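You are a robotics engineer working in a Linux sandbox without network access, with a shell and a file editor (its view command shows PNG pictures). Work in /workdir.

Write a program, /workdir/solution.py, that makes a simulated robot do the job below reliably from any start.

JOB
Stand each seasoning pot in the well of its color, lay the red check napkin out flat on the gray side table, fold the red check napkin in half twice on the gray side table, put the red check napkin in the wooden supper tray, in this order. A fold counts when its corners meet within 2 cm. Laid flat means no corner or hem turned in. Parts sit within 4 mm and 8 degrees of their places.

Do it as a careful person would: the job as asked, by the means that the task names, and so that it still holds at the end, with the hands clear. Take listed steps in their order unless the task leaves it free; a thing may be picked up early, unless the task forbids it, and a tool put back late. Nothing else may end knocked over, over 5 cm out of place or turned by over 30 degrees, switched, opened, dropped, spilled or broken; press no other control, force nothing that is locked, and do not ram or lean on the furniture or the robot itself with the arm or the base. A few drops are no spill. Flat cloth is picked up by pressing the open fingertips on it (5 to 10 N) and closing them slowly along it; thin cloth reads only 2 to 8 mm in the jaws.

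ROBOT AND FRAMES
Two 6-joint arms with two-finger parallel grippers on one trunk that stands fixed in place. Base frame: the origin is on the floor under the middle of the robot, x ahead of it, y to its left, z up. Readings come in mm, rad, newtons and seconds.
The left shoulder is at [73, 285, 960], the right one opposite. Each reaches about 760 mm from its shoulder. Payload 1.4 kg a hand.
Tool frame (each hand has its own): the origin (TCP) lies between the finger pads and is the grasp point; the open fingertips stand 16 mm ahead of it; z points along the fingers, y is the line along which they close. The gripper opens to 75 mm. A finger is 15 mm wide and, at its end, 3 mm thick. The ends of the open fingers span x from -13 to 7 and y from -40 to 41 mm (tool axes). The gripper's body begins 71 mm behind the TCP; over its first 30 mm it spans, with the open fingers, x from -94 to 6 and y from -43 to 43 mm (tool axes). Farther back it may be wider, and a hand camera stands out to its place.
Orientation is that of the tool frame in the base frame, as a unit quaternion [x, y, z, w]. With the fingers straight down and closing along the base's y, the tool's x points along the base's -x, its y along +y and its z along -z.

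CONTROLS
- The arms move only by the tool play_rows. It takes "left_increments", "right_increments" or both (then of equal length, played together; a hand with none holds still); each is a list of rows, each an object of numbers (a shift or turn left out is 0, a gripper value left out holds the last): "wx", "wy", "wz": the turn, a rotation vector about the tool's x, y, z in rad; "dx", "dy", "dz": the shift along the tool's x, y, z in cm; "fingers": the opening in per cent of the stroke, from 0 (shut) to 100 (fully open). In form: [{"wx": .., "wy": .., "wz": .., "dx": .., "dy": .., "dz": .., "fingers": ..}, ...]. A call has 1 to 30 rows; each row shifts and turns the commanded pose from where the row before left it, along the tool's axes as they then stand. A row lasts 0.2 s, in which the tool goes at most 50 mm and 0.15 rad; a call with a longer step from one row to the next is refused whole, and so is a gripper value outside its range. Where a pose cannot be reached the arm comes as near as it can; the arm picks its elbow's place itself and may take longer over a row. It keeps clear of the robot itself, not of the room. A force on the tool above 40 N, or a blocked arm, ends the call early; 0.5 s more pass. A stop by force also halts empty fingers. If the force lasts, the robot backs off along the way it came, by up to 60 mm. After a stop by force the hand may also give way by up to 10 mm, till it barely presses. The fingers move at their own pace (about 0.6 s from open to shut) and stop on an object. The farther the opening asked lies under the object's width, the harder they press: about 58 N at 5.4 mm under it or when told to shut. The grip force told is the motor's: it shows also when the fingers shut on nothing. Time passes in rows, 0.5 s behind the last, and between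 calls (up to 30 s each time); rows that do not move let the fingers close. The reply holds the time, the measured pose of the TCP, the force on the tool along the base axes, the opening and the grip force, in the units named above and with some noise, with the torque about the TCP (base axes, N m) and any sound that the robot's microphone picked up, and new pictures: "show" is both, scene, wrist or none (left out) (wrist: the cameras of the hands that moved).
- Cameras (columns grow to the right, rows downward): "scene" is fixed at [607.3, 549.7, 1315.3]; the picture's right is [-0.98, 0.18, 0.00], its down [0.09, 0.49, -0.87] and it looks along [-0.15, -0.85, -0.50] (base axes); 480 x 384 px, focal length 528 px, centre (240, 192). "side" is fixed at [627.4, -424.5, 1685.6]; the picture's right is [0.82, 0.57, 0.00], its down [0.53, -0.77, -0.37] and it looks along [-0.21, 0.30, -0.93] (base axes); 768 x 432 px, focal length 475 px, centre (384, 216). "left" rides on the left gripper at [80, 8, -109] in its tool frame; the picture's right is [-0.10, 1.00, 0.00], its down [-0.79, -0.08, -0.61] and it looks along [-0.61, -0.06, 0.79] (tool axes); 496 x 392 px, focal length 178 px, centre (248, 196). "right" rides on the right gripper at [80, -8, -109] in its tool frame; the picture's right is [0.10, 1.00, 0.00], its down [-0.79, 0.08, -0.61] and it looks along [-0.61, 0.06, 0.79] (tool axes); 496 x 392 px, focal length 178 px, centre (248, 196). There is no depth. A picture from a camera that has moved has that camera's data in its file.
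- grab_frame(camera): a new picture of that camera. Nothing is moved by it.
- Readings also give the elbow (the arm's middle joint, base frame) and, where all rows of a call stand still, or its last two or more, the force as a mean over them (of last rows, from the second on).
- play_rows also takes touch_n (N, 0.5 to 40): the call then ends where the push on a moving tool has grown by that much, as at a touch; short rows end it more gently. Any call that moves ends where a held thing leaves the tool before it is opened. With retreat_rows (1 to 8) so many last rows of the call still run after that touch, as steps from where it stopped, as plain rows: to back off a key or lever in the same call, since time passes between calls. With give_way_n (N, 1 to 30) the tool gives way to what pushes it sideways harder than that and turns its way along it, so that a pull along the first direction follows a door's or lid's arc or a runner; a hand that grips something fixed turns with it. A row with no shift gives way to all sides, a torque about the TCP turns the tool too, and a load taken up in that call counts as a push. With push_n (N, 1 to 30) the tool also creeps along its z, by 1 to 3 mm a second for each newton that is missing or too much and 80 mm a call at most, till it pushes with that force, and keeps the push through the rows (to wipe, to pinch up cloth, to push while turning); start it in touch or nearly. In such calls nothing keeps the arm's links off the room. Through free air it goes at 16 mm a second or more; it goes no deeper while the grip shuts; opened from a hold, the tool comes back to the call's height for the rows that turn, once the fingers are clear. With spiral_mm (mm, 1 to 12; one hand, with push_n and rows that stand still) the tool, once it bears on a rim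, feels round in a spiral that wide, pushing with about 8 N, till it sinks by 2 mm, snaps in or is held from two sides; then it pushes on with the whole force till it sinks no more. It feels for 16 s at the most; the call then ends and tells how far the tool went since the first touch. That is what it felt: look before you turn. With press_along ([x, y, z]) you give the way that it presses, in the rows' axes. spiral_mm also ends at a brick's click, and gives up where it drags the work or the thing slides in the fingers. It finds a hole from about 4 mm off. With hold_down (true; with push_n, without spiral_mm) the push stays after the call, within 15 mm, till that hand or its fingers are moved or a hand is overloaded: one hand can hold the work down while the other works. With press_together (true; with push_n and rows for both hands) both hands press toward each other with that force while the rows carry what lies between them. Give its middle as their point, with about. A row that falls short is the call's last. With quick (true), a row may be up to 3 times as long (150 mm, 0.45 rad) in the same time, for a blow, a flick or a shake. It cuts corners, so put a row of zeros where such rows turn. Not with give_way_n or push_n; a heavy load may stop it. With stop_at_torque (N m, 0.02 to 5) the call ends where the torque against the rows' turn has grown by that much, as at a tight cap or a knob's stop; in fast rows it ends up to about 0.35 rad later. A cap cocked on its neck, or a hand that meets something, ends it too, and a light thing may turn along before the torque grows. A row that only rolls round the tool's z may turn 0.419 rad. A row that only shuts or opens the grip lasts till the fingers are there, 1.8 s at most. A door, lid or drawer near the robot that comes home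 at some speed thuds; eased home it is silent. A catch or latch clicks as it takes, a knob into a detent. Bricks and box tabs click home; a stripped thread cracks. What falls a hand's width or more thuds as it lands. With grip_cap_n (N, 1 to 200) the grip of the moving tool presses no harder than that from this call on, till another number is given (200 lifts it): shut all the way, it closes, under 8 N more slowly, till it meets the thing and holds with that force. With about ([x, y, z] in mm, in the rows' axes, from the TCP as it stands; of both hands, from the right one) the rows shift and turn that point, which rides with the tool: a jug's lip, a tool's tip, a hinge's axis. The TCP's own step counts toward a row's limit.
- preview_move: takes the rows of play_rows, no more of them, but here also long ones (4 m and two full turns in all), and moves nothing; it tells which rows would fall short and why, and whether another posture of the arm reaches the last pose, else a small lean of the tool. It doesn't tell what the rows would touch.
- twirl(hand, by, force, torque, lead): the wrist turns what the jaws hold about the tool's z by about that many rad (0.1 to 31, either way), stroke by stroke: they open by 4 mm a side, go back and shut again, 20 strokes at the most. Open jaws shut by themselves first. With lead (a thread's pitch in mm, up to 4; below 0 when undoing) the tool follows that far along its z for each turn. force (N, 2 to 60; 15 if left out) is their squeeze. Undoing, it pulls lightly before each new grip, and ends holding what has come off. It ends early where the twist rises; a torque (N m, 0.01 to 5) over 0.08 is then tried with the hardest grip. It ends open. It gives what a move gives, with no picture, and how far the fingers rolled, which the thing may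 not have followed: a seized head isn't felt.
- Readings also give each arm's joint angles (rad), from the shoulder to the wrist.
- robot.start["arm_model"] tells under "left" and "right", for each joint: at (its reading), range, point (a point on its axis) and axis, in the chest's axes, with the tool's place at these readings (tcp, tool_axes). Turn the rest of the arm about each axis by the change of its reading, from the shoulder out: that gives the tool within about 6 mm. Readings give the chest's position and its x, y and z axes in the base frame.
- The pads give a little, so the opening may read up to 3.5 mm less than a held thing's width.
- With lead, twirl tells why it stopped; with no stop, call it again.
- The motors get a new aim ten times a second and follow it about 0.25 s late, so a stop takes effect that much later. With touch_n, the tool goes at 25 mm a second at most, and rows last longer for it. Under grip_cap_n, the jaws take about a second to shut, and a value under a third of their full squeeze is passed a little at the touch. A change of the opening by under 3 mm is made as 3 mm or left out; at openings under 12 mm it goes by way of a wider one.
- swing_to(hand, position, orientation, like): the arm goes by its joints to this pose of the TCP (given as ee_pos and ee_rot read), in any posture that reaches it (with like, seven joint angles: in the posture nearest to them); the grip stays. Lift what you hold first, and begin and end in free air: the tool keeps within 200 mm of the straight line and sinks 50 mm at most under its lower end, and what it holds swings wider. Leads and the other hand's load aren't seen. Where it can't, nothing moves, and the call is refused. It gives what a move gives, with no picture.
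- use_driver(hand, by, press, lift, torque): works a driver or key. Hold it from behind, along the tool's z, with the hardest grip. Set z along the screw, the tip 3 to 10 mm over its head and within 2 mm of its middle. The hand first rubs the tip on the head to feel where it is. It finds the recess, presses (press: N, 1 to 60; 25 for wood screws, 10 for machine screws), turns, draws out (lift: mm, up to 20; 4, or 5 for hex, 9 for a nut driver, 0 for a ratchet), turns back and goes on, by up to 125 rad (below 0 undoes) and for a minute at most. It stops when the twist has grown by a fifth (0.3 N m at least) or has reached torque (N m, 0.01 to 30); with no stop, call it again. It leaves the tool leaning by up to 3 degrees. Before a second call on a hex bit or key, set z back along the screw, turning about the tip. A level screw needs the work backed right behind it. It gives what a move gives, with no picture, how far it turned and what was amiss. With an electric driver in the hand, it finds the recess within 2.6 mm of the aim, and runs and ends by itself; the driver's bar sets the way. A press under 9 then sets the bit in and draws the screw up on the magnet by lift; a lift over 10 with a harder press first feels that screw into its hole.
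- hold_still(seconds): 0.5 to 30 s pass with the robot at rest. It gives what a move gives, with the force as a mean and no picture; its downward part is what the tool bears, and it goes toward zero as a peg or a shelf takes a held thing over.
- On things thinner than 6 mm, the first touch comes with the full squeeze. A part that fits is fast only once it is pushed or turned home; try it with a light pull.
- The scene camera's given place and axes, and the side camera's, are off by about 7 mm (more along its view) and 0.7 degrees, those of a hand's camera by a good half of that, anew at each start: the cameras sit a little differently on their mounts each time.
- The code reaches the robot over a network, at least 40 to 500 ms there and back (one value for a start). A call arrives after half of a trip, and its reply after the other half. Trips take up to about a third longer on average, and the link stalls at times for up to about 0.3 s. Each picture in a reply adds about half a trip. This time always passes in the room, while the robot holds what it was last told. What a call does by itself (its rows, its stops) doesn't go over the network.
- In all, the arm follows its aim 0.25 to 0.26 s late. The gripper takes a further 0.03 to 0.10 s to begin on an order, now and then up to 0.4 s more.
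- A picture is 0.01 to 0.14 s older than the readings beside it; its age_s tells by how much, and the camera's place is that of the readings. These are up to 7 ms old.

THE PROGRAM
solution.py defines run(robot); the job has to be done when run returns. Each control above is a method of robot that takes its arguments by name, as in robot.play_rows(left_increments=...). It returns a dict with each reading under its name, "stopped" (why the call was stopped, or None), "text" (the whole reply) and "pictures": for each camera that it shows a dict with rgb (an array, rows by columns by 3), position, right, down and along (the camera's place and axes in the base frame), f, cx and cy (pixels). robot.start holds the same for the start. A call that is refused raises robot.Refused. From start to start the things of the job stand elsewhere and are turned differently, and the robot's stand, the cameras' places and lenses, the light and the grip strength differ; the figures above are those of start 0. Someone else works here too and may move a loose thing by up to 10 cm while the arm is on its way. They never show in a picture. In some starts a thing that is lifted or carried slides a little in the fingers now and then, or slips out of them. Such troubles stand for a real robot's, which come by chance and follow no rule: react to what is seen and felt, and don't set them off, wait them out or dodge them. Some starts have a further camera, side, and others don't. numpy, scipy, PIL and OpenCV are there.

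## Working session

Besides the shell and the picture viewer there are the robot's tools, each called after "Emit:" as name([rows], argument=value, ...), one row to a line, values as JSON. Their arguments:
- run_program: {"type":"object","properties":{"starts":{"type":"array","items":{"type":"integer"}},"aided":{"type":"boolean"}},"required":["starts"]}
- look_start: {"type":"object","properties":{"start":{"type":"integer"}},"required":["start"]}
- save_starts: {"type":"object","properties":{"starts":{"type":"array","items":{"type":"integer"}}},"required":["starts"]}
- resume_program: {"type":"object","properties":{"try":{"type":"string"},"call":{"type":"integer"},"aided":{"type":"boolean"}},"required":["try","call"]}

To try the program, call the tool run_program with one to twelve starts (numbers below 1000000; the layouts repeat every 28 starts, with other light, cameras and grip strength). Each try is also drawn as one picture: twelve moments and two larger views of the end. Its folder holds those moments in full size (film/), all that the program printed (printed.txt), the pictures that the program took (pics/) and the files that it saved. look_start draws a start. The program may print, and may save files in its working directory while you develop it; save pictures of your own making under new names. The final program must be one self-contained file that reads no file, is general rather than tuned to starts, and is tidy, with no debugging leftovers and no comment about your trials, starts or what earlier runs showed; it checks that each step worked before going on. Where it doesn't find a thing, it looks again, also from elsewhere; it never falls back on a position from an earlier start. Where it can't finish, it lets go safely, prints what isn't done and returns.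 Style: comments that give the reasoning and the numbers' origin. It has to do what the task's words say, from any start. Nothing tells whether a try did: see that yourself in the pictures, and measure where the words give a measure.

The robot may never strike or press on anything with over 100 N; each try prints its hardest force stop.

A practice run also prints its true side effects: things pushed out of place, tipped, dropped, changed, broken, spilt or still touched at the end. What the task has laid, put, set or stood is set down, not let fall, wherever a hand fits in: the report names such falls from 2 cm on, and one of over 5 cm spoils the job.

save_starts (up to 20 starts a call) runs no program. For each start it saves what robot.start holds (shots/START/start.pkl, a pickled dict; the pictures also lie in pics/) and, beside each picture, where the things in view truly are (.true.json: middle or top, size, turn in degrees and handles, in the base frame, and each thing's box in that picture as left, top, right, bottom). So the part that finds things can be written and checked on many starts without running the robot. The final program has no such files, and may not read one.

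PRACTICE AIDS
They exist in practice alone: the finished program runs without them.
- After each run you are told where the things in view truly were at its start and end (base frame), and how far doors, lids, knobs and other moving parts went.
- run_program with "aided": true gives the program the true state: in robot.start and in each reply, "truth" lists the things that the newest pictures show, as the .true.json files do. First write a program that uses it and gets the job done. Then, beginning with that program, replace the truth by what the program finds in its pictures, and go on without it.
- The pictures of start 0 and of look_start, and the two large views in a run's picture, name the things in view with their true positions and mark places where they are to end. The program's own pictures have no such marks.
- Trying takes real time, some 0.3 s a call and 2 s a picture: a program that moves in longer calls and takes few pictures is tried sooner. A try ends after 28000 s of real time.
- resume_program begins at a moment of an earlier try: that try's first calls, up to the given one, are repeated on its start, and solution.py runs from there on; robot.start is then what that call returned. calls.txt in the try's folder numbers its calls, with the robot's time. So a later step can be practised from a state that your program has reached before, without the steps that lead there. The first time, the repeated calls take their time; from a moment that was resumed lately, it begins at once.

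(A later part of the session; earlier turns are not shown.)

```bash
cd /workdir; cat src/60_clothsight.py src/70_clothmoves.py
```

```text
# ---------------------------------------------------------- seeing the napkin
CHECK, CHECKS = 14.8, 20   # the napkin has 20 by 20 checks: red where two stripes cross, pink on one, white on none


def disc(pixels):
    return cv2.getStructuringElement(cv2.MORPH_ELLIPSE, (pixels, pixels))


class Sight:
    """A level region seen from above, each point in the view that looks down on it most steeply."""

    def __init__(self, views, low, high, z):
        # The two hands' views disagree by some mm, so only those of the last hand are joined.
        planes = [Map(view, low, high, z, 1.5) for view in views if view.name == views[-1].name]
        self.plane, self.xy = planes[0], planes[0].xy
        merit = np.array([cv2.erode(plane.seen, disc(5)) / (1 + (plane.lean(self.xy) ** 2).sum(2)) for plane in planes])
        best = merit.argmax(0)[None, ..., None]
        self.rgb = np.take_along_axis(np.array([plane.rgb for plane in planes]), best, 0)[0]
        self.seen = (merit.max(0) > 0).astype(np.float32)
        u, v = chroma(cv2.GaussianBlur(self.rgb, (0, 0), 0.7))
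        tinted = (u > 0.22) & (v < 0.28) & (self.seen > 0)   # wood is yellower
        closed = cv2.morphologyEx(np.pad(tinted, 20).astype(np.uint8), cv2.MORPH_CLOSE, disc(19))[20:-20, 20:-20]
        self.reddish = cv2.morphologyEx(closed, cv2.MORPH_OPEN, disc(5))
        count, labels, stats, _ = cv2.connectedComponentsWithStats(self.reddish)
        self.cloth = (labels == 1 + stats[1:, 4].argmax() if count > 1 else labels > 0).astype(np.float32)
        self.points = self.xy[self.cloth > 0]
        self.area = len(self.points) * 1.5 ** 2
        # The number of stripes at each point. Red has u near 1.3, and pink a third of that.
        red = np.percentile(u[self.cloth > 0], 88) if self.area else 1.3
        self.stripes = (np.interp(u / red, [0.06, 0.33, 0.9], [0, 1, 2]) * tinted.any() * (v < 0.35) * self.seen).astype(np.float32)
        self.patches = patches(self)
        # Raised cloth is displaced differently in each view, which breaks the checks where two of them meet.
        self.parts = [Sight([view], low, high, z) for view in views if len(views) > 1]

    def read(self, layer, xy):
        return self.plane.read(layer, np.asarray(xy)[..., :2])

    def shift_in(self, view, point):
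        """How far the cloth round `point` lies from here in another view, and how badly the two match."""
        near = Sight([view], point - 60, point + 60, self.plane.z)
        weight = near.seen * np.exp(-0.5 * ((near.xy - point[:2]) ** 2).sum(2) / 25 ** 2)
        shifts = np.mgrid[-13:14, -13:14].reshape(2, -1).T   # the pattern repeats after two checks
        misfit = np.array([(weight * (near.stripes - self.read(self.stripes, near.xy - shift)) ** 2).sum()
                           for shift in shifts]) / (weight.sum() + 1e-6)
        return at(shifts[misfit < misfit.min() + 0.01].mean(0), 0), misfit.min()

    def outline(self, point, along, out):
        """Points of the napkin's outline from `point` on, 5 mm apart, until it turns off by 35 degrees."""
        offsets = [0.0] * 5
        for s in range(5, 300, 5):
            across = offsets[-1] + np.arange(-12, 13)
            inside = self.read(self.cloth, point + s * along + across[:, None] * out) > 0.5
            offset = across[0] + inside.sum()
            if not inside[:3].all() or inside[-3:].any() or abs(offset - offsets[-5]) > 17:
                break
            offsets.append(offset)
        return point + 5 * np.arange(len(offsets) - 4)[:, None] * along + np.array(offsets[4:])[:, None] * out


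def junctions(sight):
    """Places where a red, a white and two pink checks meet, and the direction to the red one."""
    step = sight.plane.step
    grid = np.mgrid[-7:8, -7:8].transpose(1, 2, 0) * step
    window = (np.linalg.norm(grid, axis=2) < 10.6).astype(np.float32)
    window /= window.sum()
    level = sight.stripes - 1
    angles = np.arange(0, 360, 10)
    misfit = []
    for angle in angles:
        pattern = np.tanh(grid @ rot_z(np.radians(angle - 45))[:2, :2] / 2.5).mean(2).astype(np.float32)
        misfit.append((window * pattern ** 2).sum() - 2 * cv2.filter2D(level, -1, window * pattern))
    misfit = np.array(misfit) + cv2.filter2D(level ** 2, -1, window)
    least = misfit.min(0)
    i, j = np.nonzero((least < 0.14) & (least == cv2.erode(least, disc(11))))
    # Places and directions between the samples come from weighted means round each minimum.
    weight = np.exp(-misfit / 0.03).astype(np.float32)
    sums = [cv2.blur(layer, (5, 5))[i, j] for layer in
            (weight.sum(0), weight.sum(0)[..., None] * sight.xy, np.tensordot(weight, circle(36), (0, 0)))]
    places, reds = sums[1] / sums[0][:, None], unit(sums[2])
    # At a hem the table passes for a white check, but not for a pink one.
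    across = 8 * reds[:, ::-1] * [-1, 1]
    true = np.minimum(sight.read(sight.stripes, places + across), sight.read(sight.stripes, places - across)) > 0.45
    return places[true], reds[true]


STEPS = np.array([[1, 0], [0, 1], [-1, 0], [0, -1]])


def linked(places, reds):
    """Which junctions are neighbours. Only the sides of whole checks count, so that a link
    does not jump from one layer of cloth to another that happens to lie alike."""
    way = places[None] - places[:, None]
    along = unit(way)
    slant = (along * reds[:, None]).sum(2)
    mirrored = reds[:, None] - 2 * slant[..., None] * along   # a neighbour's red check is the mirror image
    links = ((abs(np.linalg.norm(way, axis=2) - CHECK) < 4.5) & (abs(abs(slant) - 0.69) < 0.23)
             & ((mirrored * reds[None]).sum(2) > 0.9))
    links = (links & links.T).astype(np.float32)
    diagonal = (links @ links == 2) & ~np.eye(len(places), dtype=bool)
    return (links > 0) & (diagonal.astype(np.float32) @ links > 0)


class Patch:
    """A piece of the napkin whose checks can be followed without a break. `nodes` holds, for each
    junction's column and row, its place and the directions of rising columns and rows there.
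    `hems` holds, for each of the STEPS, the junctions in the last line before a hem."""

    def __init__(self, sight, places, reds, links, seed, taken):
        self.nodes = {}
        queue = [((0, 0), seed)]
        for index, k in queue:
            if index not in self.nodes and not taken[k]:
                axes = rot_z(np.radians(bearing(reds[k]) - bearing((-1.0) ** np.array(index))))[:2, :2].T
                self.nodes[index], taken[k] = (places[k], axes), True
                queue += [(tuple(index + STEPS[(STEPS @ axes @ (places[j] - places[k])).argmax()]), j)
                          for j in np.flatnonzero(links[k])]
        self.hems = []
        for out in STEPS:
            last = [index for index in self.nodes if tuple(index + out) not in self.nodes
                    and abs(self.hem_depth(sight, index, out) - CHECK) < 4.5]
            lines = [out @ index for index in last]
            self.hems.append([index for index in last if out @ index == max(lines, key=lines.count)])

    def lines(self):
        """For each of the STEPS, how many of them lead to the last line of junctions."""
        return np.array([out @ hem[0] if hem else max(out @ index for index in self.nodes)
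                         for out, hem in zip(STEPS, self.hems)])

    def around(self, index, reach=2.0):
        """The place at this column and row, which need not be whole, and the steps to the next ones."""
        offsets = np.array(list(self.nodes)) - index
        weight = 1 / (1 + ((offsets / reach) ** 2).sum(1, keepdims=True)) ** 2
        places = np.array([place for place, _ in self.nodes.values()])
        fit = np.linalg.lstsq(weight * np.c_[np.ones(len(offsets)), offsets], weight * places, rcond=None)[0]
        return fit[0], fit[1:]

    def hem_depth(self, sight, index, out):
        """How far beyond a junction, in the grid's direction `out`, the checks end on the bare table; or 0."""
        place, axes = self.nodes[index]
        red = (-1.0) ** np.array(index)   # towards the stripes
        along = (red * (out == 0)) @ axes
        depths = np.arange(3, 28.0)
        lines = place + depths[:, None, None] * (out @ axes) + CHECK / 2 * np.array([[-1], [0.7], [1], [1.3]]) * along
        stripes = sight.read(sight.stripes, lines)
        plain, striped, level = stripes[:, 0], stripes[:, 1:].mean(1), 1 + (red @ out > 0)
        if (sight.read(sight.seen, lines).min() < 0.9 or max(striped[-7:].mean(), plain[-7:].mean()) > 0.25
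                or abs(striped[:7].mean() - level) > 0.5 or abs(plain[:7].mean() - level + 1) > 0.45):
            return 0
        return depths[3] + (striped[3:] > 0.4 * striped[2:7].mean()).sum() - 0.5


def patches(sight):
    """All patches, the largest first."""
    places, reds = junctions(sight)
    links = linked(places, reds)
    taken = ~links.any(1)
    found = [Patch(sight, places, reds, links, seed, taken) for seed in np.argsort(-links.sum(1)) if not taken[seed]]
    return sorted(found, key=lambda patch: -len(patch.nodes))


# ------------------------------------------------------------- handling cloth
TIP = np.array([6.0, 0, 16])   # the end of the fingers' edge that touches first when the hand leans
CLOTH_Z = TABLE_Z + 3
# The orientations a hand may take, as heading, lean and tilt in the frame of the cloth it holds.
# The ridge that a pinch raises runs along that frame's x at the headings 0 and 180.
ANGLE_GRID = np.mgrid[-180:180:15, 4:69:8, -45:46:15].reshape(3, -1).T
TURNS = np.array([aim(heading, lean) @ rot_x(np.radians(tilt)) for heading, lean, tilt in ANGLE_GRID])
HOVER = 80.0   # over the cloth, where a hand is clear of any heap
PINCH_OPENING, RIDGE_OPENING = 44.0, 73.0
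BARRED = 1e4   # the cost of what cannot be done


def degrees_between(A, B):
    """The angles between all orientations of one stack and all of another."""
    return np.degrees(np.arccos(np.clip((A.reshape(-1, 9) @ B.reshape(-1, 9).T - 1) / 2, -1, 1)))


def tip(rig, hand):
    p, R = rig.tool(hand)
    return p + R @ TIP


def tip_pose(point, R):
    return point - R @ TIP, R


class Station:
    """A point on the way of one or both hands: where their fingertips are, how the cloth between
    the fingers is turned, and how much it matters that they don't twist it. The hands in `strokes` bear
    on the table with both fingertips, and need room along a straight stroke from there."""

    def __init__(self, tips, frame, care=1.0, strokes=()):
        self.tips, self.frame, self.care, self.strokes = tips, frame, care, dict(strokes)

    def choices(self, rig, hand, opening):
        """The orientations that the arm reaches and that have room, their costs, and the arm's balls."""
        opening = opening if hand in self.strokes else 25
        k = np.flatnonzero((ANGLE_GRID[:, 2] == 0) & (ANGLE_GRID[:, 1] > 10) | (hand not in self.strokes))
        points = [self.tips[hand] + s * self.strokes[hand] for s in (1, 0.5) if hand in self.strokes] + [self.tips[hand]]
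        for point in points:
            p, R = tip_pose(point, self.frame @ TURNS[k])
            q = posture(hand, p - rig.cal.shift(hand, R), R)[0] - rig.cal.joint_error(hand, HOME_JOINTS)
            reached = np.minimum(q - JOINT_MIN, JOINT_MAX - q).min(1) > 0.06
            k, elbow = k[reached], q[reached, 2]
        poses = [tip_pose(point, self.frame @ TURNS[k]) for point in points]
        gap = np.min([np.minimum(rig.clearance(hand, pose, opening), over_work(rig, hand_points(hand, pose, opening)))
                      for pose in poses], 0)
        twist, _, tilt = np.degrees(np.arcsin(TURNS[k, :, 1].T.clip(-1, 1)))
        cost = (self.care * ((twist / 20) ** 2 + (tilt / 35) ** 2) + ((ANGLE_GRID[k, 1] - 12) / 30) ** 2
                + 4 * ramp(elbow, 0.85, 0.55) + 4 * ramp(gap, 16, 4))
        balls = np.concatenate([arm_balls(hand, pose) for pose in poses[::-1]], -2)
        return poses[0][1][gap > 4], cost[gap > 4], balls[gap > 4]


def over_work(rig, points):
    """The least gap between a hand's points and the tray's walls or, but for the fingers, the table."""
    u, v, z = np.moveaxis(within(rig.cal.tray, points), -1, 0)
    outside = np.maximum(abs(u) - TRAY_HALF[0], abs(v) - TRAY_HALF[1])
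    inside = np.minimum(BAY_HALF[0] - abs(u - BAY[0]), BAY_HALF[1] - abs(v))
    return np.minimum(np.max([outside, inside, z - TRAY_RIM_Z], 0).min(-1), z[..., FINGER_POINTS:].min(-1) - CLOTH_Z)


def plan_way(rig, stations, opening, held=False, margin=0):
    """The cost and each hand's poses at all stations; None if there is no such way.
    With `held`, the way goes on from the hands' present orientations.

    Each hand's cheapest chain of orientations is found by dynamic programming. The hands take
    turns at it, each keeping clear of the other's last chain."""
    choices = {}
    for i in np.argsort([not station.strokes for station in stations], kind="stable"):
        for hand in stations[i].tips:
            choices[hand, i] = stations[i].choices(rig, hand, opening)
            if not len(choices[hand, i][0]):
                return None
    hands, chosen, costs = list(stations[-1].tips), {}, {}
    for hand in hands * len(hands):
        total, before, back = np.zeros(1), rig.goal(hand)[1][None] if held else None, {}
        for i in [i for i, station in enumerate(stations) if hand in station.tips]:
            R, cost, balls = choices[hand, i]
            other = OTHER[hand], i
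            if other in choices:
                # At first the other hand is only known to need room round its fingertips.
                theirs = choices[other][2]
                gap = gap_between(balls, theirs[chosen[other]] if other in chosen else theirs[0, :1] + [0, 0, 30, 15]) - margin
                cost = cost + 2 * ramp(gap, 15, 0) + np.maximum(-gap, 0) + BARRED * (gap < -6)
            turn = np.zeros((1, len(R))) if before is None else degrees_between(before, R)
            ways = total[:, None] + (turn / 25) ** 2 + BARRED * (turn > 55)
            back[i], total, before = ways.argmin(0), ways.min(0) + cost, R
        k, costs[hand] = total.argmin(), total.min()
        for i in reversed(back):
            chosen[hand, i], k = k, back[i][k]
    if max(costs.values()) > BARRED:
        return None
    return sum(costs.values()), [{hand: tip_pose(point, choices[hand, i][0][chosen[hand, i]])
                                  for hand, point in station.tips.items()} for i, station in enumerate(stations)]


def taking(tips, frame, care):
    """The stations for pinching these points, one hand after the other. The hand that holds already may lean aside."""
    stations, holding = [], {}
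    for hand, point in tips.items():
        stations.append(Station({**holding, hand: point}, frame, 2 * care, {hand: HOVER * UP}))
        holding[hand] = point + 10 * UP
    return stations


def paths(way):
    return {hand: [poses[hand] for poses in way] for hand in way[0]}


def held_way(rig, stations, opening):
    """A way on from here for what the hands hold, which the robot itself agrees with; or None."""
    for margin in (0, 12, 24):
        plan = plan_way(rig, stations, opening, True, margin)
        if plan and rig.allows(paths(plan[1])):
            return plan[1]
    return None


def follow(rig, way, step=20):
    """Go through these poses. If the cloth slips from one hand, the other still has to set it down."""
    while way:
        stopped = rig.move(paths(way), step=step)
        if not stopped:
            return
        if "left the tool" not in stopped:
            raise Trouble(stopped)
        far = [sum(np.linalg.norm(rig.tool(hand)[0] - poses[hand][0]) for hand in poses) for poses in way]
        way = way[min(np.argmin(far) + 1, len(way) - 1):]


def press_way(hand, point, R):
    """Leaning fingers skid outwards under a push straight down; a push that leans back as much doesn't."""
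    out = outward(hand, point)
    return unit(-UP - out * np.tan(0.8 * np.arcsin(R[:, 2] @ out)))


def press_cloth(rig, hand, rows, newtons, **options):
    R = rig.tool(hand)[1]
    way = press_way(hand, tip(rig, hand), R)
    rig.play({hand: rows}, push_n=-newtons * way[2], press_along=(way @ R).tolist(), **options)


def holds_cloth(rig, hand):
    return 0.4 < rig.opening(hand) < 15   # empty fingers read 0, one thickness about 1


def touch(rig, hand, point, R, opening, newtons):
    """From above, press the open fingertips on this point of the cloth."""
    way = press_way(hand, point, R)
    near = tip_pose(point + 5 * way / way[2], R)
    rig.go({hand: [(near[0] + 25 * UP, R)]}, opening=opening)
    rig.go({hand: [near]}, step=12)
    rig.settle(hand, near, 1.5)
    press_cloth(rig, hand, [{}] * 5, newtons)
    # The soft wrist comes to rest askew, and a finger that bears harder would drag the cloth from under the other.
    tilts = []
    for _ in range(4):
        R = rig.tool(hand)[1]
        tilt = np.arcsin(R[2, 1])
        tilts.append(np.degrees(tilt))
        if abs(tilt) < np.radians(0.25):
            break
        turn = -tilt * np.cross(R[:, 1], UP) @ R
        press_cloth(rig, hand, [dict(zip(("wx", "wy", "wz"), turn.clip(-0.08, 0.08))), {}], newtons, about=TIP.tolist())
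    LOG('   pressed', hand, within(rig.room, point)[:2], ANGLES(R), tip(rig, hand) - point, 'tilts', np.array(tilts), rig.reading[hand + '_moment'])


def closing(rig, hand, opening, stride):
    """Rows that close the fingers to this opening, by `stride` mm each."""
    start = min(rig.opening(hand), 75)
    return [{"fingers": mm / 0.75} for mm in np.linspace(start, opening, 2 + int(abs(start - opening) / stride))[1:]]


def pinch(rig, hand, point, R, inward=np.zeros(3)):
    """Press the fingertips on the cloth, shut them and lift a little. True if they hold it.
    The second attempt is firmer, and is made `inward` of the first."""
    for again in (0, 1):
        touch(rig, hand, point + again * inward, R, PINCH_OPENING + 6 * again, 6 + 3 * again)
        press_cloth(rig, hand, closing(rig, hand, 0, 12), 6 + 3 * again)
        rig.move({hand: [tip_pose(tip(rig, hand) + 8 * UP, R)]}, step=10)
        LOG('   pinched', tip(rig, hand) - point, 'w', rig.opening(hand), 't', rig.reading['t'])
        if holds_cloth(rig, hand):
            return True
    return False


def take_crest(rig, hand, point, R, opening=RIDGE_OPENING, narrow=25, height=13):
    """Raise a ridge and take it by its crest. Shut any further on the table, one finger would
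    slip before the other and the upper layer over the lower one, which would spoil a fold."""
    touch(rig, hand, point, R, opening, 8)
    press_cloth(rig, hand, closing(rig, hand, narrow, 12), 8)
    crest = tip_pose(tip(rig, hand) + height * UP, R)
    rig.move({hand: [crest]}, step=10)
    rig.settle(hand, crest, 1)
    rig.play({hand: closing(rig, hand, 0, 4)})
    LOG('   crest', tip(rig, hand) - point, 'w', rig.opening(hand), 't', rig.reading['t'])
    return holds_cloth(rig, hand)


def take(rig, way, opening, sight=None, grab=pinch):
    """Grab the cloth as planned by `taking`. With the `sight` that the plan rests on, each hand first looks
    from close by where its point really is. Returns the points taken; if one hand fails, both
    let go, and it returns None."""
    hands = list(way[-1])
    turns = {hand: poses[hand][1] for hand, poses in zip(hands, way)}
    points = {hand: poses[hand][0] + poses[hand][1] @ TIP for hand, poses in zip(hands, way)}
    for hand in hands[::-1] if sight else ():
        rig.travel(hand, tip_pose(points[hand] + HOVER * UP, turns[hand]), opening=opening)
        shift, misfit = sight.shift_in(rig.look(hand), points[hand])
        LOG('   close', hand, shift[:2], round(misfit, 2))
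        if misfit < 0.2:   # flat cloth matches to 0.05; what stands up does not match at all
            points[hand] = points[hand] + shift
        if hand != hands[0]:
            rig.park(hand)
    for i, hand in enumerate(hands):
        if i:
            follow(rig, [{hands[0]: tip_pose(points[hands[0]] + 10 * UP, way[1][hands[0]][1])}])
        rig.travel(hand, tip_pose(points[hand] + HOVER * UP, turns[hand]), opening=opening)
        if not (rig.allows({hand: [tip_pose(points[hand], turns[hand])]}) and grab(rig, hand, points[hand], turns[hand])):
            let_go(rig, hands[i::-1])
            return None
    return points


def let_go(rig, hands, opening=36):
    rig.grip({hand: opening for hand in hands})
    withdraw(rig, hands)


def unpinch(rig, hand, opening, stroke):
    """The pinch in reverse, which irons its ridge out. The finger on the side of `stroke` does all
    the moving, and then both smooth the cloth along that stroke."""
    R = rig.tool(hand)[1]
    press_cloth(rig, hand, [{}] * 4, 5)
    rows = [{"fingers": f, "dy": np.sign(R[:, 1] @ stroke) * opening / 100} for f in np.linspace(0, opening / 0.75, 6)[1:]]
    press_cloth(rig, hand, rows + 7 * [dict(zip(("dx", "dy", "dz"), stroke @ R / 70))], 4)


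def withdraw(rig, hands):
    """Draw open fingers back along themselves, and up."""
    for hand in hands:
        p, R = rig.tool(hand)
        ways = [[(first, R), (at(first - back * outward(hand, p), max(first[2], 835)), R)]
                for first in (p - 25 * R[:, 2] + 10 * UP, p + 30 * UP) for back in (0, 25, 60, -25)]
        rig.go({hand: max(ways, key=lambda way: min(min(rig.slack(hand, pose), rig.clearance(hand, pose, rig.opening(hand)) / 30, 0.1)
                                                    for pose in way))}, step=20)
```

```bash
cd /workdir; cat src/75_spread.py src/80_fold.py
```

```text
# ------------------------------------------------------- spreading the napkin
TABLE_FRONT = -250.0      # in the room's frame, as are all places below
FREE_MIDDLES = (313, 335, 352)   # y of the napkin's middle: between the tray and the neighbours, or more to the left
HANG_Z = 1040.0           # the napkin's length over the table
LEAST_SPAN = 85.0         # between two pinches, which only hands that lean apart can manage
CORNER_INSET = 55.0       # a pinch nearer to a corner leaves it curled
# The ways of the fingertips (x, height) that lay a hanging napkin down, away from the robot (1) or
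# towards it (-1). They go farther than its length, so that its trailing hem is dragged straight.
LAYING = {1: ((-262, 297), (-258, 215), (-228, 140), (-170, 80), (-100, 42), (-25, 20), (20, 12), (46, 6)),
          -1: ((60, 297), (70, 215), (15, 185), (-50, 140), (-115, 80), (-165, 28), (-198, 12), (-228, 6))}
LIKING = {1: 60, -1: -80}   # only the way out passes over the table's edge, which irons the napkin
STROKE = 40.0             # from the opened pinch to just beyond the corner
HEAP_LAYING = ((50, 297), (60, 215), (15, 175), (-60, 125), (-125, 60), (-170, 12))


def survey_cloth(rig):
    """These views cover the free table from both sides, without the hand in the way."""
    views = []
    rig.grip({hand: 75 for hand in SIDE})
    rig.park_both()
    for hand, tour in (("left", [(-20, 410, -15)]), ("right", [(-150, 300, 5), (-40, 280, 10), (70, 320, 15)])):
        poses = [rig.vantage(hand, place(rig.room, [x, y, TABLE_Z]), 960, heading, 0) for x, y, heading in tour]
        views += [rig.look_from(hand, pose) for pose in poses if pose]
        rig.park(hand)
    return Sight(views, place(rig.room, [-290, 100, 0]), place(rig.room, [WALLS[0], 520, 0]), CLOTH_Z - 1)


class Hold:
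    """Two points to pinch. The napkin is laid down with the side `out` ahead."""

    def __init__(self, merit, points, out, on_hem):
        self.merit, self.out, self.on_hem = merit, unit(at(out, 0)), on_hem
        self.points = [at(point, CLOTH_Z) for point in points]
        self.wide = on_hem and np.linalg.norm(points[1] - points[0]) > 160


def on_table(rig, points):
    return points[within(rig.room, np.c_[points, 0 * points[:, 0]])[:, 0] > TABLE_FRONT + 14]


def hem_holds(rig, sight):
    """Holds on hems that lie in the open, as far apart as these can be followed."""
    for patch in sight.patches:
        for k, hem in enumerate(patch.hems):
            if len(hem) < 2:
                continue
            out = unit(np.mean([STEPS[k] @ patch.nodes[index][1] for index in hem], 0))
            along = np.array([-out[1], out[0]])
            line, ends, corners = [patch.nodes[index][0] for index in hem], np.zeros(2), np.zeros(2, bool)
            for i, sign in enumerate((-1, 1)):
                step, side = STEPS[(k + sign) % 4], patch.hems[(k + sign) % 4]
                last = max(hem, key=lambda index: step @ index)
                missing = step @ np.subtract(side[0], last) if len(side) > 1 else -1
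                corners[i] = 0 <= missing < 5
                if corners[i]:
                    ends[i] = sign * patch.nodes[last][0] @ along + CHECK * (1 + missing) - CORNER_INSET
                else:
                    line += list(sight.outline(patch.nodes[last][0] + CHECK * out, sign * along, out) - CHECK * out)
                    ends[i] = max(sign * along @ point for point in line) - 12
            # A short straight edge without a corner may as well be a fold.
            if not corners.any() and len(hem) < 10:
                continue
            if not corners.all():
                ends += corners * np.clip(135 - ends.sum(), 0, 12)
                ends -= ~corners * max(ends.sum() - (CHECK * CHECKS - 2 * CORNER_INSET), 0) / (~corners).sum()
            line = np.array(sorted(line, key=lambda point: point @ along))
            points = np.array([s * along + np.interp(s, line @ along, line @ out) * out for s in ends * [-1, 1]])
            if ends.sum() > LEAST_SPAN and len(on_table(rig, points)) == 2:
                yield Hold(7 * len(hem) + ends.sum() + 45 * corners.sum(), points, out, True)


def footprint(rig, sight):
    """Points of the table that have cloth on them. What stands up also hides the table behind it,
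    but another piece of table in each view."""
    solid = np.all([(part.reddish > 0) | (part.seen < 1) for part in [sight] + sight.parts], 0)
    return on_table(rig, sight.xy[solid & (sight.cloth > 0)])


def heap_holds(rig, sight, inset):
    """Holds on any two ends of whatever lies there."""
    cloth = footprint(rig, sight)
    ends = [cloth[abs(s - s.max() + inset) < 19].mean(0) for s in circle(16) @ cloth.T]
    for i, j in zip(*np.triu_indices(16, 4)):
        across = np.cross(UP, at(ends[j] - ends[i], 0))
        if j - i <= 12 and np.linalg.norm(across) > LEAST_SPAN and abs(unit(across)[0]) > 0.5:
            yield Hold(0.5 * np.linalg.norm(across), (ends[i], ends[j]), across * np.sign(across[0]), False)


def pair(middle, line, width, **options):
    """A station with both hands on a level line of this bearing, from the right hand to the left one."""
    return Station({hand: middle + SIDE[hand] * width / 2 * towards(line) for hand in SIDE},
                   rot_z(np.radians(line - 90)), **options)


class Spreading:
    """Lifting the napkin by a hold, stretching it, and laying it down in the direction `lead` at this y."""

    def __init__(self, rig, hold, lead, y):
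        self.rig, self.hold, self.lead, self.y = rig, hold, lead, y
        self.care = 1 if hold.on_hem else 0.03
        self.across = 90 + np.degrees(rig.room[2])
        left = np.cross(UP, lead * hold.out) if hold.on_hem else towards(self.across)
        self.tips = dict(zip(SIDE, sorted(hold.points, key=lambda point: -point @ left)))

    def hanging(self, width):
        return pair(place(self.rig.room, [-110, self.y, HANG_Z]), self.across, width, care=0.4 * self.care)

    def lifting(self, tips):
        """The napkin is peeled off the table before it is turned, since dragging it sideways would roll it up."""
        middle, chord = (tips["left"] + tips["right"]) / 2, tips["left"] - tips["right"]
        line, width, top = bearing(chord), np.linalg.norm(chord), self.hanging(0).tips["left"]
        peel = -self.hold.out if self.hold.on_hem else (top - middle) / 100
        points = [at(middle + back * peel, z) for back, z in ((0, 810), (20, 890), (45, 965), (70, HANG_Z))]
        turned = [pair(point, line, width, care=0.4 * self.care) for point in points]
        turned += [pair(points[-1] + s * (top - points[-1]), line + s * wrap(self.across - line), width, care=0.4 * self.care)
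                   for s in (1 / 3, 2 / 3)]
        return turned + [self.hanging(width)]

    def laying(self, width):
        strokes = {hand: SIDE[hand] * (STROKE + PINCH_OPENING / 2) * towards(self.across) for hand in SIDE}
        return [pair(place(self.rig.room, [x, self.y, CLOTH_Z + z]), self.across, width, care=self.care * (0.4 + ramp(z, 200, 50)),
                     strokes=strokes if z < 8 and self.hold.wide else ())
                for x, z in (LAYING[self.lead] if self.hold.on_hem else HEAP_LAYING)]

    def plan(self):
        """Plan the whole way, and return its cost."""
        chord = self.tips["left"] - self.tips["right"]
        plan = abs(wrap(self.across - bearing(chord))) < 105 and plan_way(   # the arms cannot cross
            self.rig, taking(self.tips, rot_z(np.radians(bearing(chord) - 90)), self.care) + self.lifting(self.tips)
            + self.laying(np.linalg.norm(chord)), PINCH_OPENING)
        cost, self.way = plan or (BARRED, None)
        return cost

    def pull_taut(self):
        """Move the hands apart until they lag, which they do by 1 mm for each newton. Returns their span."""
        rig, width = self.rig, span(self.rig)
        while width < 330 and width - span(rig) < 7 and all(holds_cloth(rig, hand) for hand in SIDE):
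            width += 12
            plan = plan_way(rig, [self.hanging(width)], 10, held=True)
            if not plan:
                break
            follow(rig, plan[1], step=12)
        LOG('   taut', round(width), round(span(rig)), rig.opening('left'), rig.opening('right'))
        return span(rig) - 3

    def run(self, sight):
        """False if the napkin could not be taken by this hold."""
        rig, hold = self.rig, self.hold
        tips = take(rig, self.way[:2], PINCH_OPENING, sight if hold.on_hem else None,
                    partial(pinch, inward=-8 * hold.on_hem * hold.out))
        if not tips:
            return False
        up = self.lifting(tips)
        way = held_way(rig, up + self.laying(np.linalg.norm(tips["left"] - tips["right"])), PINCH_OPENING)
        if not way:
            let_go(rig, SIDE)
            return False
        follow(rig, way[:len(up)], step=25)
        width = self.pull_taut()
        DEBUG_LOOK(rig, 'taut')
        if not all(holds_cloth(rig, hand) for hand in SIDE):
            raise Trouble("the napkin has slipped")
        downs = (held_way(rig, self.laying(narrower), PINCH_OPENING) for narrower in np.arange(width, 70, -25))
        follow(rig, next(filter(None, downs), way[len(up):]), step=15)
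        DEBUG_LOOK(rig, 'low')
        if hold.wide:
            # One hand smooths its corner while the other one holds the hem.
            unpinch(rig, "right", PINCH_OPENING, -STROKE * towards(self.across))
            press_cloth(rig, "right", [{}] * 3, 10, hold_down=True)
            unpinch(rig, "left", PINCH_OPENING, STROKE * towards(self.across))
            withdraw(rig, SIDE)
        else:
            let_go(rig, SIDE)
        return True


def span(rig):
    return np.linalg.norm(tip(rig, "left") - tip(rig, "right"))


def choose_spreading(rig, sight, whim, failed):
    """The most promising way to spread the napkin that the arms can manage, or None. When the
    promising ones have not helped, chance gets a say of about `whim` in their merits."""
    options = [(hold.merit + LIKING[lead], hold, lead)
               for part in [sight] + sight.parts for hold in hem_holds(rig, part) for lead in (1, -1)]
    options += [(hold.merit, hold, -1) for hold in heap_holds(rig, sight, 31 + 6 * min(len(failed), 3))]
    options = [(merit + whim * rig.dice.normal(), hold, lead) for merit, hold, lead in options
               if all(np.linalg.norm(np.mean(hold.points, 0) - np.mean(other.points, 0)) > 18 for other in failed)]
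    best = -np.inf, None
    for merit, hold, lead in sorted(options, key=lambda option: -option[0])[:30]:
        for y in FREE_MIDDLES if merit - 10 > best[0] else ():
            spreading = Spreading(rig, hold, lead, y)
            cost = spreading.plan()
            LOG('   option', round(merit), hold.on_hem, lead, y, [within(rig.room, p)[:2].round().tolist() for p in hold.points], round(cost))
            if cost < BARRED and merit - 0.6 * cost > best[0]:
                best = merit - 0.6 * cost, spreading
            if cost < 70:
                break
    return best[1]


def cheapest(plans):
    plans = [plan for plan in plans if plan]
    LOG('   plans', [round(plan[0]) for plan in plans])
    return min(plans, key=lambda plan: plan[0])[1] if plans else None


def fetch(rig, sight):
    """Draw the napkin, by its leading part, to where both hands reach it."""
    cloth = footprint(rig, sight)
    shift = place(rig.room, [-110, FREE_MIDDLES[0], 0]) - at(cloth.mean(0), 0)
    point = at(cloth[cloth @ shift[:2] >= np.percentile(cloth @ shift[:2], 40)].mean(0), CLOTH_Z)
    ends = [point + 60 * UP, point + shift + 60 * UP, point + shift + 25 * unit(shift) + 15 * UP]
    way = cheapest(plan_way(rig, taking({hand: point}, np.eye(3), 0.02) + [Station({hand: end}, np.eye(3), 0.02) for end in ends],
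                            PINCH_OPENING) for hand in SIDE)
    if not way or not take(rig, way[:1], PINCH_OPENING):
        return False
    follow(rig, way[1:])
    let_go(rig, way[0])
    return True


def set_down(rig):
    """After any trouble with the napkin: bring it down on the free table with one hand, and park both."""
    holding = [hand for hand in SIDE if holds_cloth(rig, hand)]
    for hand in SIDE:
        if hand not in holding[-1:]:
            let_go(rig, [hand])
            rig.park(hand)
    for hand in holding[-1:]:
        start, end = tip(rig, hand), place(rig.room, [-130, FREE_MIDDLES[0] + 60 * SIDE[hand], CLOTH_Z + 15])
        points = [at(start, max(start[2], 900)), at(end + [120, 0, 0], max(start[2], 900)), end + [70, 0, 90], end]
        way = held_way(rig, [Station({hand: point}, np.eye(3), 0.02) for point in points], PINCH_OPENING)
        if not way:
            raise Trouble("there is no way to set the napkin down")
        follow(rig, way)
        let_go(rig, [hand])
        rig.park(hand)


# --------------------------------------------------------- folding the napkin
# A pinch across the line of a fold raises a ridge on it. Lifted by that, the napkin hangs in two
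# equal halves, and it is laid down with the crease ahead, along this way (travel, height).
FOLD_LAYING = ((0, 165), (50, 142), (100, 122), (150, 85), (190, 35), (205, 9))
TRAY_LAYING = ((0, 165), (15, 135), (60, 115), (110, 80), (150, 35), (165, 9))


class Laying:
    """Taking a ridge of bearing `line` at `tips`, turning it by `turn`, and laying it down at `end`,
    going towards `lead`. The fingers tilt to point back along the cloth, which then need not bend."""

    def __init__(self, rig, tips, line, turn, end, lead, tilt=40, profile=FOLD_LAYING):
        self.rig, self.line, self.turn, self.lead, self.tilt = rig, line, turn, lead, tilt
        self.points = [end + (s - profile[-1][0]) * towards(lead) + z * UP for s, z in profile]
        self.cost, self.way = plan_way(rig, taking(tips, rot_z(np.radians(line)), 10) + self.stations(tips), RIDGE_OPENING) or (BARRED, None)

    def stations(self, tips):
        middle = sum(tips.values()) / len(tips)

        def station(point, turned, tilted):
            R = rot_z(np.radians(turned * self.turn))
            frame = rot(np.radians(tilted * self.tilt) * np.cross(UP, towards(self.lead))) @ R @ rot_z(np.radians(self.line))
            return Station({hand: point + R @ (p - middle) for hand, p in tips.items()}, frame, 3)

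        up = [station(at(middle + s * (self.points[0] - middle), z), s, 0) for s, z in ((0, 830), (0, 912), (1 / 3, 918), (2 / 3, 918))]
        return up + [station(point, 1, min(i / 3, 1)) for i, point in enumerate(self.points)]

    def run(self, sight, grab=take_crest):
        rig, hands = self.rig, list(self.way[-1])
        LOG('   lay', round(self.cost), 'turn', round(self.turn), 'lead', round(self.lead), within(rig.room, self.points[-1])[:2])
        tips = take(rig, self.way[:len(hands)], RIDGE_OPENING, sight, grab)
        way = tips and held_way(rig, self.stations(tips), 20)
        if not way:
            if tips:
                let_go(rig, hands)
            return False
        follow(rig, way[:5], step=15)
        DEBUG_LOOK(rig, 'hang')
        follow(rig, way[5:], step=15)
        LOG('   end', [int(np.degrees(np.arcsin(rig.tool(hand)[1][2, 1]))) for hand in hands])
        let_go(rig, hands, 16)
        return True


def best(layings):
    layings = sorted(layings, key=lambda laying: laying.cost)
    LOG('   costs', [round(laying.cost) for laying in layings])
    return layings[0] if layings and layings[0].way else None


def grid_frame(patch, heading):
    """The middle of a patch, its step that leads towards `heading`, and how many of them lead to its last line."""
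    lines = patch.lines()
    middle = (lines[:2] - lines[2:]) / 2
    k = (STEPS @ patch.around(middle, 5)[1] @ towards(heading)[:2]).argmax()
    return middle, STEPS[k], (lines[k] + lines[k - 2]) / 2


def folding(rig, tips, line, lead, ends):
    """The best way to fold along the line of this bearing, so that the crease comes to one of the `ends`."""
    lead += np.degrees(rig.room[2])
    return best(Laying(rig, tips, line, wrap(2 * (lead + 90 - line)) / 2, place(rig.room, at(end, CLOTH_Z)), lead) for end in ends)


def first_fold(rig, sight):
    patch = sight.patches[0]
    middle, left, _ = grid_frame(patch, 90)
    tips = {hand: at(patch.around(middle + SIDE[hand] * 7 * left)[0], CLOTH_Z) for hand in SIDE}
    LOG('FOLD1', patch.lines(), [within(rig.room, p)[:2] for p in tips.values()])
    laying = folding(rig, tips, bearing(tips["left"] - tips["right"]), 180, [(x, FREE_MIDDLES[0]) for x in (-205, -175)])
    return bool(laying) and laying.run(sight)


def second_fold(rig, sight, depth=3.0):
    patch = sight.patches[0]
    middle, out, half = grid_frame(patch, 0)
    point, steps = patch.around(middle + (half - depth) * out, 3)
    LOG('FOLD2', patch.lines(), within(rig.room, at(point, 0))[:2])
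    x = within(rig.room, at(point, 0))[0]
    laying = folding(rig, {"right": at(point, CLOTH_Z + 1)}, bearing(out @ steps), -90, [(x, 225)])
    return bool(laying) and laying.run(sight)


def to_tray(rig, sight, bite=45, narrow=22, height=8):
    patch = sight.patches[0]
    middle, ahead, _ = grid_frame(patch, -90)
    point, steps = patch.around(middle, 3)
    out = unit(at(ahead @ steps, 0))
    edge = at(point, CLOTH_Z + 1) + out * (sight.read(sight.cloth, at(point, 0) + np.arange(120)[:, None] * out) > 0.5).sum()
    LOG('TRAY', patch.lines(), within(rig.room, edge)[:2])
    opening = bite + 12
    lead = -90 + np.degrees(rig.cal.tray[2])
    laying = best(Laying(rig, {"right": edge - (bite - opening / 2) * out}, bearing(out) + 90, wrap(lead - bearing(out)),
                         place(rig.cal.tray, BAY + [0, -60, 4]), lead, tilt, TRAY_LAYING) for tilt in (25,))
    return bool(laying) and laying.run(sight, partial(take_crest, opening=opening, narrow=narrow, height=height))
```

```bash
cd /workdir; cat dev/devtools.py dev/cloth3.py dev/e21.py dev/e22.py dev/e28.py dev/show.sh dev/build.py
```

```text
# ---- development only
import pickle, time, os, json
np.set_printoptions(precision=1, suppress=True, linewidth=170)
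T0 = time.time()
def save_cal(rig): pickle.dump((rig.cal.state, rig.cal.cov, rig.fixed), open('cal.pkl', 'wb'))
import re
START = int(re.search(r'start(\d+)', os.getcwd()).group(1))
CAL_RUN = None
def dev_rig(robot):
    if robot.start['t'] == 0:
        rig = Rig(robot); rig.calibrate(); save_cal(rig)
        pickle.dump((rig.cal.state, rig.cal.cov, rig.fixed), open(f'/workdir/cache/{START}.pkl', 'wb'))
        return rig
    state, cov, fixed = pickle.load(open(f'/workdir/runs/{CAL_RUN}_start{START}/cal.pkl' if CAL_RUN else f'/workdir/cache/{START}.pkl', 'rb'))
    robot.start['pictures'] = {n: None for n in fixed}
    rig = Rig(robot); rig.cal.state, rig.cal.cov = state, cov; rig.room = rig.cal.tray.copy()
    rig.pots = {c: well_top(rig, c) for c in COLOURS}
    return rig
_look = Rig.look
_n = [0]
def _dev_look(self, name):
    g = self.robot.grab_frame(camera=name)
    view = View(name, g['pictures'][name], self.reading)
    self.cal.pose_view(view)
    if name in SIDE: view.hide_hand(view.tool, view.opening)
    _n[0] += 1; LAST_TRUTH[0] = g.get('truth')
    os.makedirs('views', exist_ok=True)
    pickle.dump(dict(name=name, picture=g['pictures'][name], reading={k: v for k, v in self.reading.items() if k not in ('pictures', 'truth', 'arm_model')}, camera=view.camera, tool=getattr(view, 'tool', None),
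                     tools={h: self.tool(h) for h in SIDE}, truth=g.get('truth'), tray=self.cal.tray.copy()), open(f'views/{_n[0]:03d}_{name}.pkl', 'wb'))
    return view
Rig.look = _dev_look
_logf = open('log.txt', 'a')
def LOG(*a): print(*a, file=_logf, flush=True)
def ANGLES(R):
    d = R @ [0, 1, 0]; return int(round(np.degrees(np.arctan2(-d[0], d[1])))), int(round(np.degrees(np.arccos(-R[2, 2]))))
def DEBUG_HOVER(rig, colour, hover, foot):
    v = rig.look('right'); T = {t['name']: t for t in LAST_TRUTH[0] or [] if 'centre' in t}
    if colour + ' seasoning pot' in T and 'wooden supper tray' in T:
        W = np.array(T['wooden supper tray']['centre'][:2]) + WELLS[COLOURS.index(colour), :2]; P = T[colour + ' seasoning pot']
        p, R = rig.tool('right')
        LOG('hover', colour, 'true off', np.array(P['centre']) - at(W, 797.5), 'tilt', P['tilt'], 'tray', rig.cal.tray[:2] - T['wooden supper tray']['centre'][:2])
LAST_TRUTH = [None]
_play = Rig.play
def _dev_play(self, rows, **o):
    r = _play(self, rows, **o)
    if r: LOG('   STOP', list(rows), r[:90], self.reading['t'])
    if re.search('short|reach|itself|other', self.reading['text']): LOG('   TEXT', [l[:200] for l in self.reading['text'].split('\n') if re.search('short|reach|itself|other', l)])
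    snd = [l for l in self.reading['text'].split('\n') if 'sound' in l or 'heard' in l or 'thud' in l]
    if snd: LOG('   SOUND', snd, self.reading['t'])
    return r
Rig.play = _dev_play


def W(rig, x, y, z): return place(rig.room, [x, y, z])
def NAP(rig, tag=''):
    t = {t['name']: t for t in LAST_TRUTH[0] or [] if 'centre' in t}.get('red check napkin')
    if t is None: LOG('   NAP', tag, None); return
    c = np.array(t['own_corners'], float); rig.corners = c; rig.open = t.get('lies_open') or 0
    LOG('NAP', tag, 'view', _n[0], (c - at(rig.room, 0)).round().astype(int).tolist(), t.get('lies_open'), t.get('top_z'), 'sides', np.linalg.norm(c - np.roll(c, 1, 0), axis=1).round().astype(int).tolist(), 't', rig.reading['t'], 'real', round(time.time() - T0), 'call', _calls[0])
    return c
def DEBUG_LOOK(rig, tag):
    rig.look('scene'); NAP(rig, tag)
_calls = [0]
def dev_start(robot):
    rig = dev_rig(robot)
    if robot.start['t'] == 0:
        try: seat_pots(rig)
        except Trouble as e: print('POTS', e)
        rig.park('right')
        pickle.dump((rig.cal.state, rig.cal.cov, rig.fixed), open(f'/workdir/cache/{START}.pkl', 'wb'))
    rig.handled = None; rig.grip({'right': 75}, grip_cap_n=200)
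    LOG('CLOTH'); return rig

def CORN(rig, tag):
    c = NAP(rig, tag)
    if c is None: return 'none'
    D = np.linalg.norm(c[:, None] - c[None], axis=2); d = np.sort(D[np.triu_indices(4, 1)])
    return d.round().astype(int).tolist()
def FLAT(rig):
    c = rig.corners
    return rig.open > 0.95 and np.linalg.norm(c - np.roll(c, 1, 0), axis=1).min() > 281
def NEXT(specs):
    f = '/workdir/cache/counter'; k = int(open(f).read()); open(f, 'w').write(str(k + 1)); LOG('SPEC', k); return specs[k % len(specs)]
def TRUE(rig, hand='scene'):
    g = rig.robot.grab_frame(camera=hand)
    return np.array([t for t in g['truth'] if t['name'] == 'red check napkin'][0]['own_corners'], float)
def edge_pinch(rig, hand, edge, inw, R, d, newtons):
    opening = d + 14
    p = edge + (d - opening / 2) * inw
    rig.travel(hand, tip_pose(p + 50 * UP, R), opening=opening)
    touch(rig, hand, p, R, opening, newtons)
    s = np.sign(R[:, 1] @ inw); n = 4
    press_cloth(rig, hand, [{"fingers": f / .75, 'dy': s * opening / n / 20} for f in np.linspace(opening, 0, n + 1)[1:]], newtons)
    p = at(tip(rig, hand), CLOTH_Z); rig.move({hand: [tip_pose(p + 8 * UP, R)]}, step=10)
    LOG('   edge', hand, rig.opening(hand), p - edge); rig.look(hand)
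    return p
CAL_RUN = '042'
def run(robot):
    rig = dev_start(robot)
    sight = survey_cloth(rig); NAP(rig, 'flat')
    print('f1', first_fold(rig, sight)); sight = survey_cloth(rig); print(CORN(rig, 'fold1'))
    print('f2', second_fold(rig, sight)); sight = survey_cloth(rig); print(CORN(rig, 'fold2'))
    print('tray', to_tray(rig, sight))
    rig.look_from('right', rig.vantage('right', place(rig.room, BAY), 930, 0, 0)); print(CORN(rig, 'tray'))
def run(robot):
    rig = dev_start(robot); hist = []; misses = 0
    try:
        for op in range(7):
            sight = survey_cloth(rig); found = sight.patches; NAP(rig, f'op{op}'); hist.append(rig.open)
            LOG('   patches', [len(p.nodes) for p in found], found and [len(h) for h in found[0].hems])
            if FLAT(rig) or op == 6: break
            choice = choose_spread(rig, sight, {1: 60, -1: -80}, 31 + 12 * misses)
            if not choice: hist.append('fetch'); fetch(rig, sight); continue
            hist.append(('hem' if choice[0].on_hem else 'heap') + '%+d' % choice[1])
            LOG('OP', hist[-1], choice[2], [within(rig.room, p)[:2].round().tolist() for p in choice[0].points])
            if spread(rig, sight, *choice): misses = 0
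            else: misses += 1; hist.append('miss')
        if rig.open > 0.92:
            hist.append(first_fold(rig, sight)); sight = survey_cloth(rig); hist.append(CORN(rig, 'fold1')[:2])
            hist.append(second_fold(rig, sight)); sight = survey_cloth(rig); hist.append(CORN(rig, 'fold2'))
            hist.append(to_tray(rig, sight))
            rig.look_from('right', rig.vantage('right', place(rig.room, BAY), 930, 0, 0)); hist.append(CORN(rig, 'tray'))
    except Trouble as e: LOG('TROUBLE', e); hist.append(str(e))
    print(*hist)
CAL_RUN = '042'
def run(robot):
    rig = dev_start(robot); hand = 'right'
    opening, half, newtons, depth, up = NEXT([(72, 26, 8, 55, 12), (62, 26, 8, 45, 8)])
    c = TRUE(rig); along = unit(at(c[1] - c[2], 0)); inw = np.cross(along, UP)
    p = at(c.mean(0), CLOTH_Z) + depth * inw + [3, 0, 0]
    R = aim(bearing(along) + 90, 12)
    rig.travel(hand, tip_pose(p + 50 * UP, R), opening=opening)
    c0 = TRUE(rig)
    def rec(tag):
        rig.look(hand); c1 = np.array([t for t in LAST_TRUTH[0] if t['name'] == 'red check napkin'][0]['own_corners'], float)
        LOG('  ', tag, 'w', rig.opening(hand), (c1 - c0) @ along, 'tip', ((tip(rig, hand) - p) @ along).round(1), round(tip(rig, hand)[2], 1))
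    touch(rig, hand, p, R, opening, newtons); z = tip(rig, hand)[2]
    press_cloth(rig, hand, [{"fingers": f / .75} for f in np.linspace(opening, half, 5)[1:]], newtons); rec('half')
    q = tip_pose(at(tip(rig, hand), z + 1 + up), R)
    rig.move({hand: [q]}, step=10); rig.settle(hand, q, 1); rec('up')
    rig.play({hand: [{"fingers": f / .75} for f in np.linspace(half, 0, 8)[1:]]}); rec('shut')
    rig.move({hand: [tip_pose(p + 50 * UP, R)]}, step=10); rec('lift50')
    rig.move({hand: [tip_pose(p + 172 * UP, R)]}, step=15); DEBUG_LOOK(rig, 'hang')
    lead = bearing(along)
    way = held_way(rig, [Station({hand: p + (s - 135) * towards(lead) + z * UP}, rot(np.radians(min(i / 3, 1) * 40) * np.cross(UP, towards(lead))) @ rot_z(np.radians(lead + 90)), 3) for i, (s, z) in enumerate(FOLD_LAYING)], 44)
    follow(rig, way, step=15); DEBUG_LOOK(rig, 'low'); let_go(rig, [hand], 16); DEBUG_LOOK(rig, 'laid'); print(CORN(rig, 'end'))
#!/bin/bash
# show.sh N [regex for close-ups]: logs and pictures of the last N runs
cd /workdir; rs=$(ls -d runs/* | tail -$1 | xargs -n1 basename | paste -sd,)
date; for d in ${rs//,/ }; do echo $d; cut -c1-${W:-150} runs/$d/log.txt | grep -v -E "^(CLOTH|NAP end)" | grep -E "${G:-.}"; done
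cd dev; python3 seq.py $rs "${S:-.}"
if [ -n "$2" ]; then mv ../v.png ../v1.png; python3 cu.py $rs "$2"; python3 -c "
import cv2,numpy as np
a,b=cv2.imread('../v1.png'),cv2.imread('../v.png');w=max(a.shape[1],b.shape[1]);cv2.imwrite('../v.png',np.vstack([np.pad(x,((0,0),(0,w-x.shape[1]),(0,0))) for x in (a,b)]))"; fi
import glob,sys
files=sorted(glob.glob('/workdir/src/[0-8]*.py'))+(sys.argv[1:] or ['/workdir/src/90_run.py'])
open('/workdir/solution.py','w').write(''.join(open(f).read() for f in files))
```

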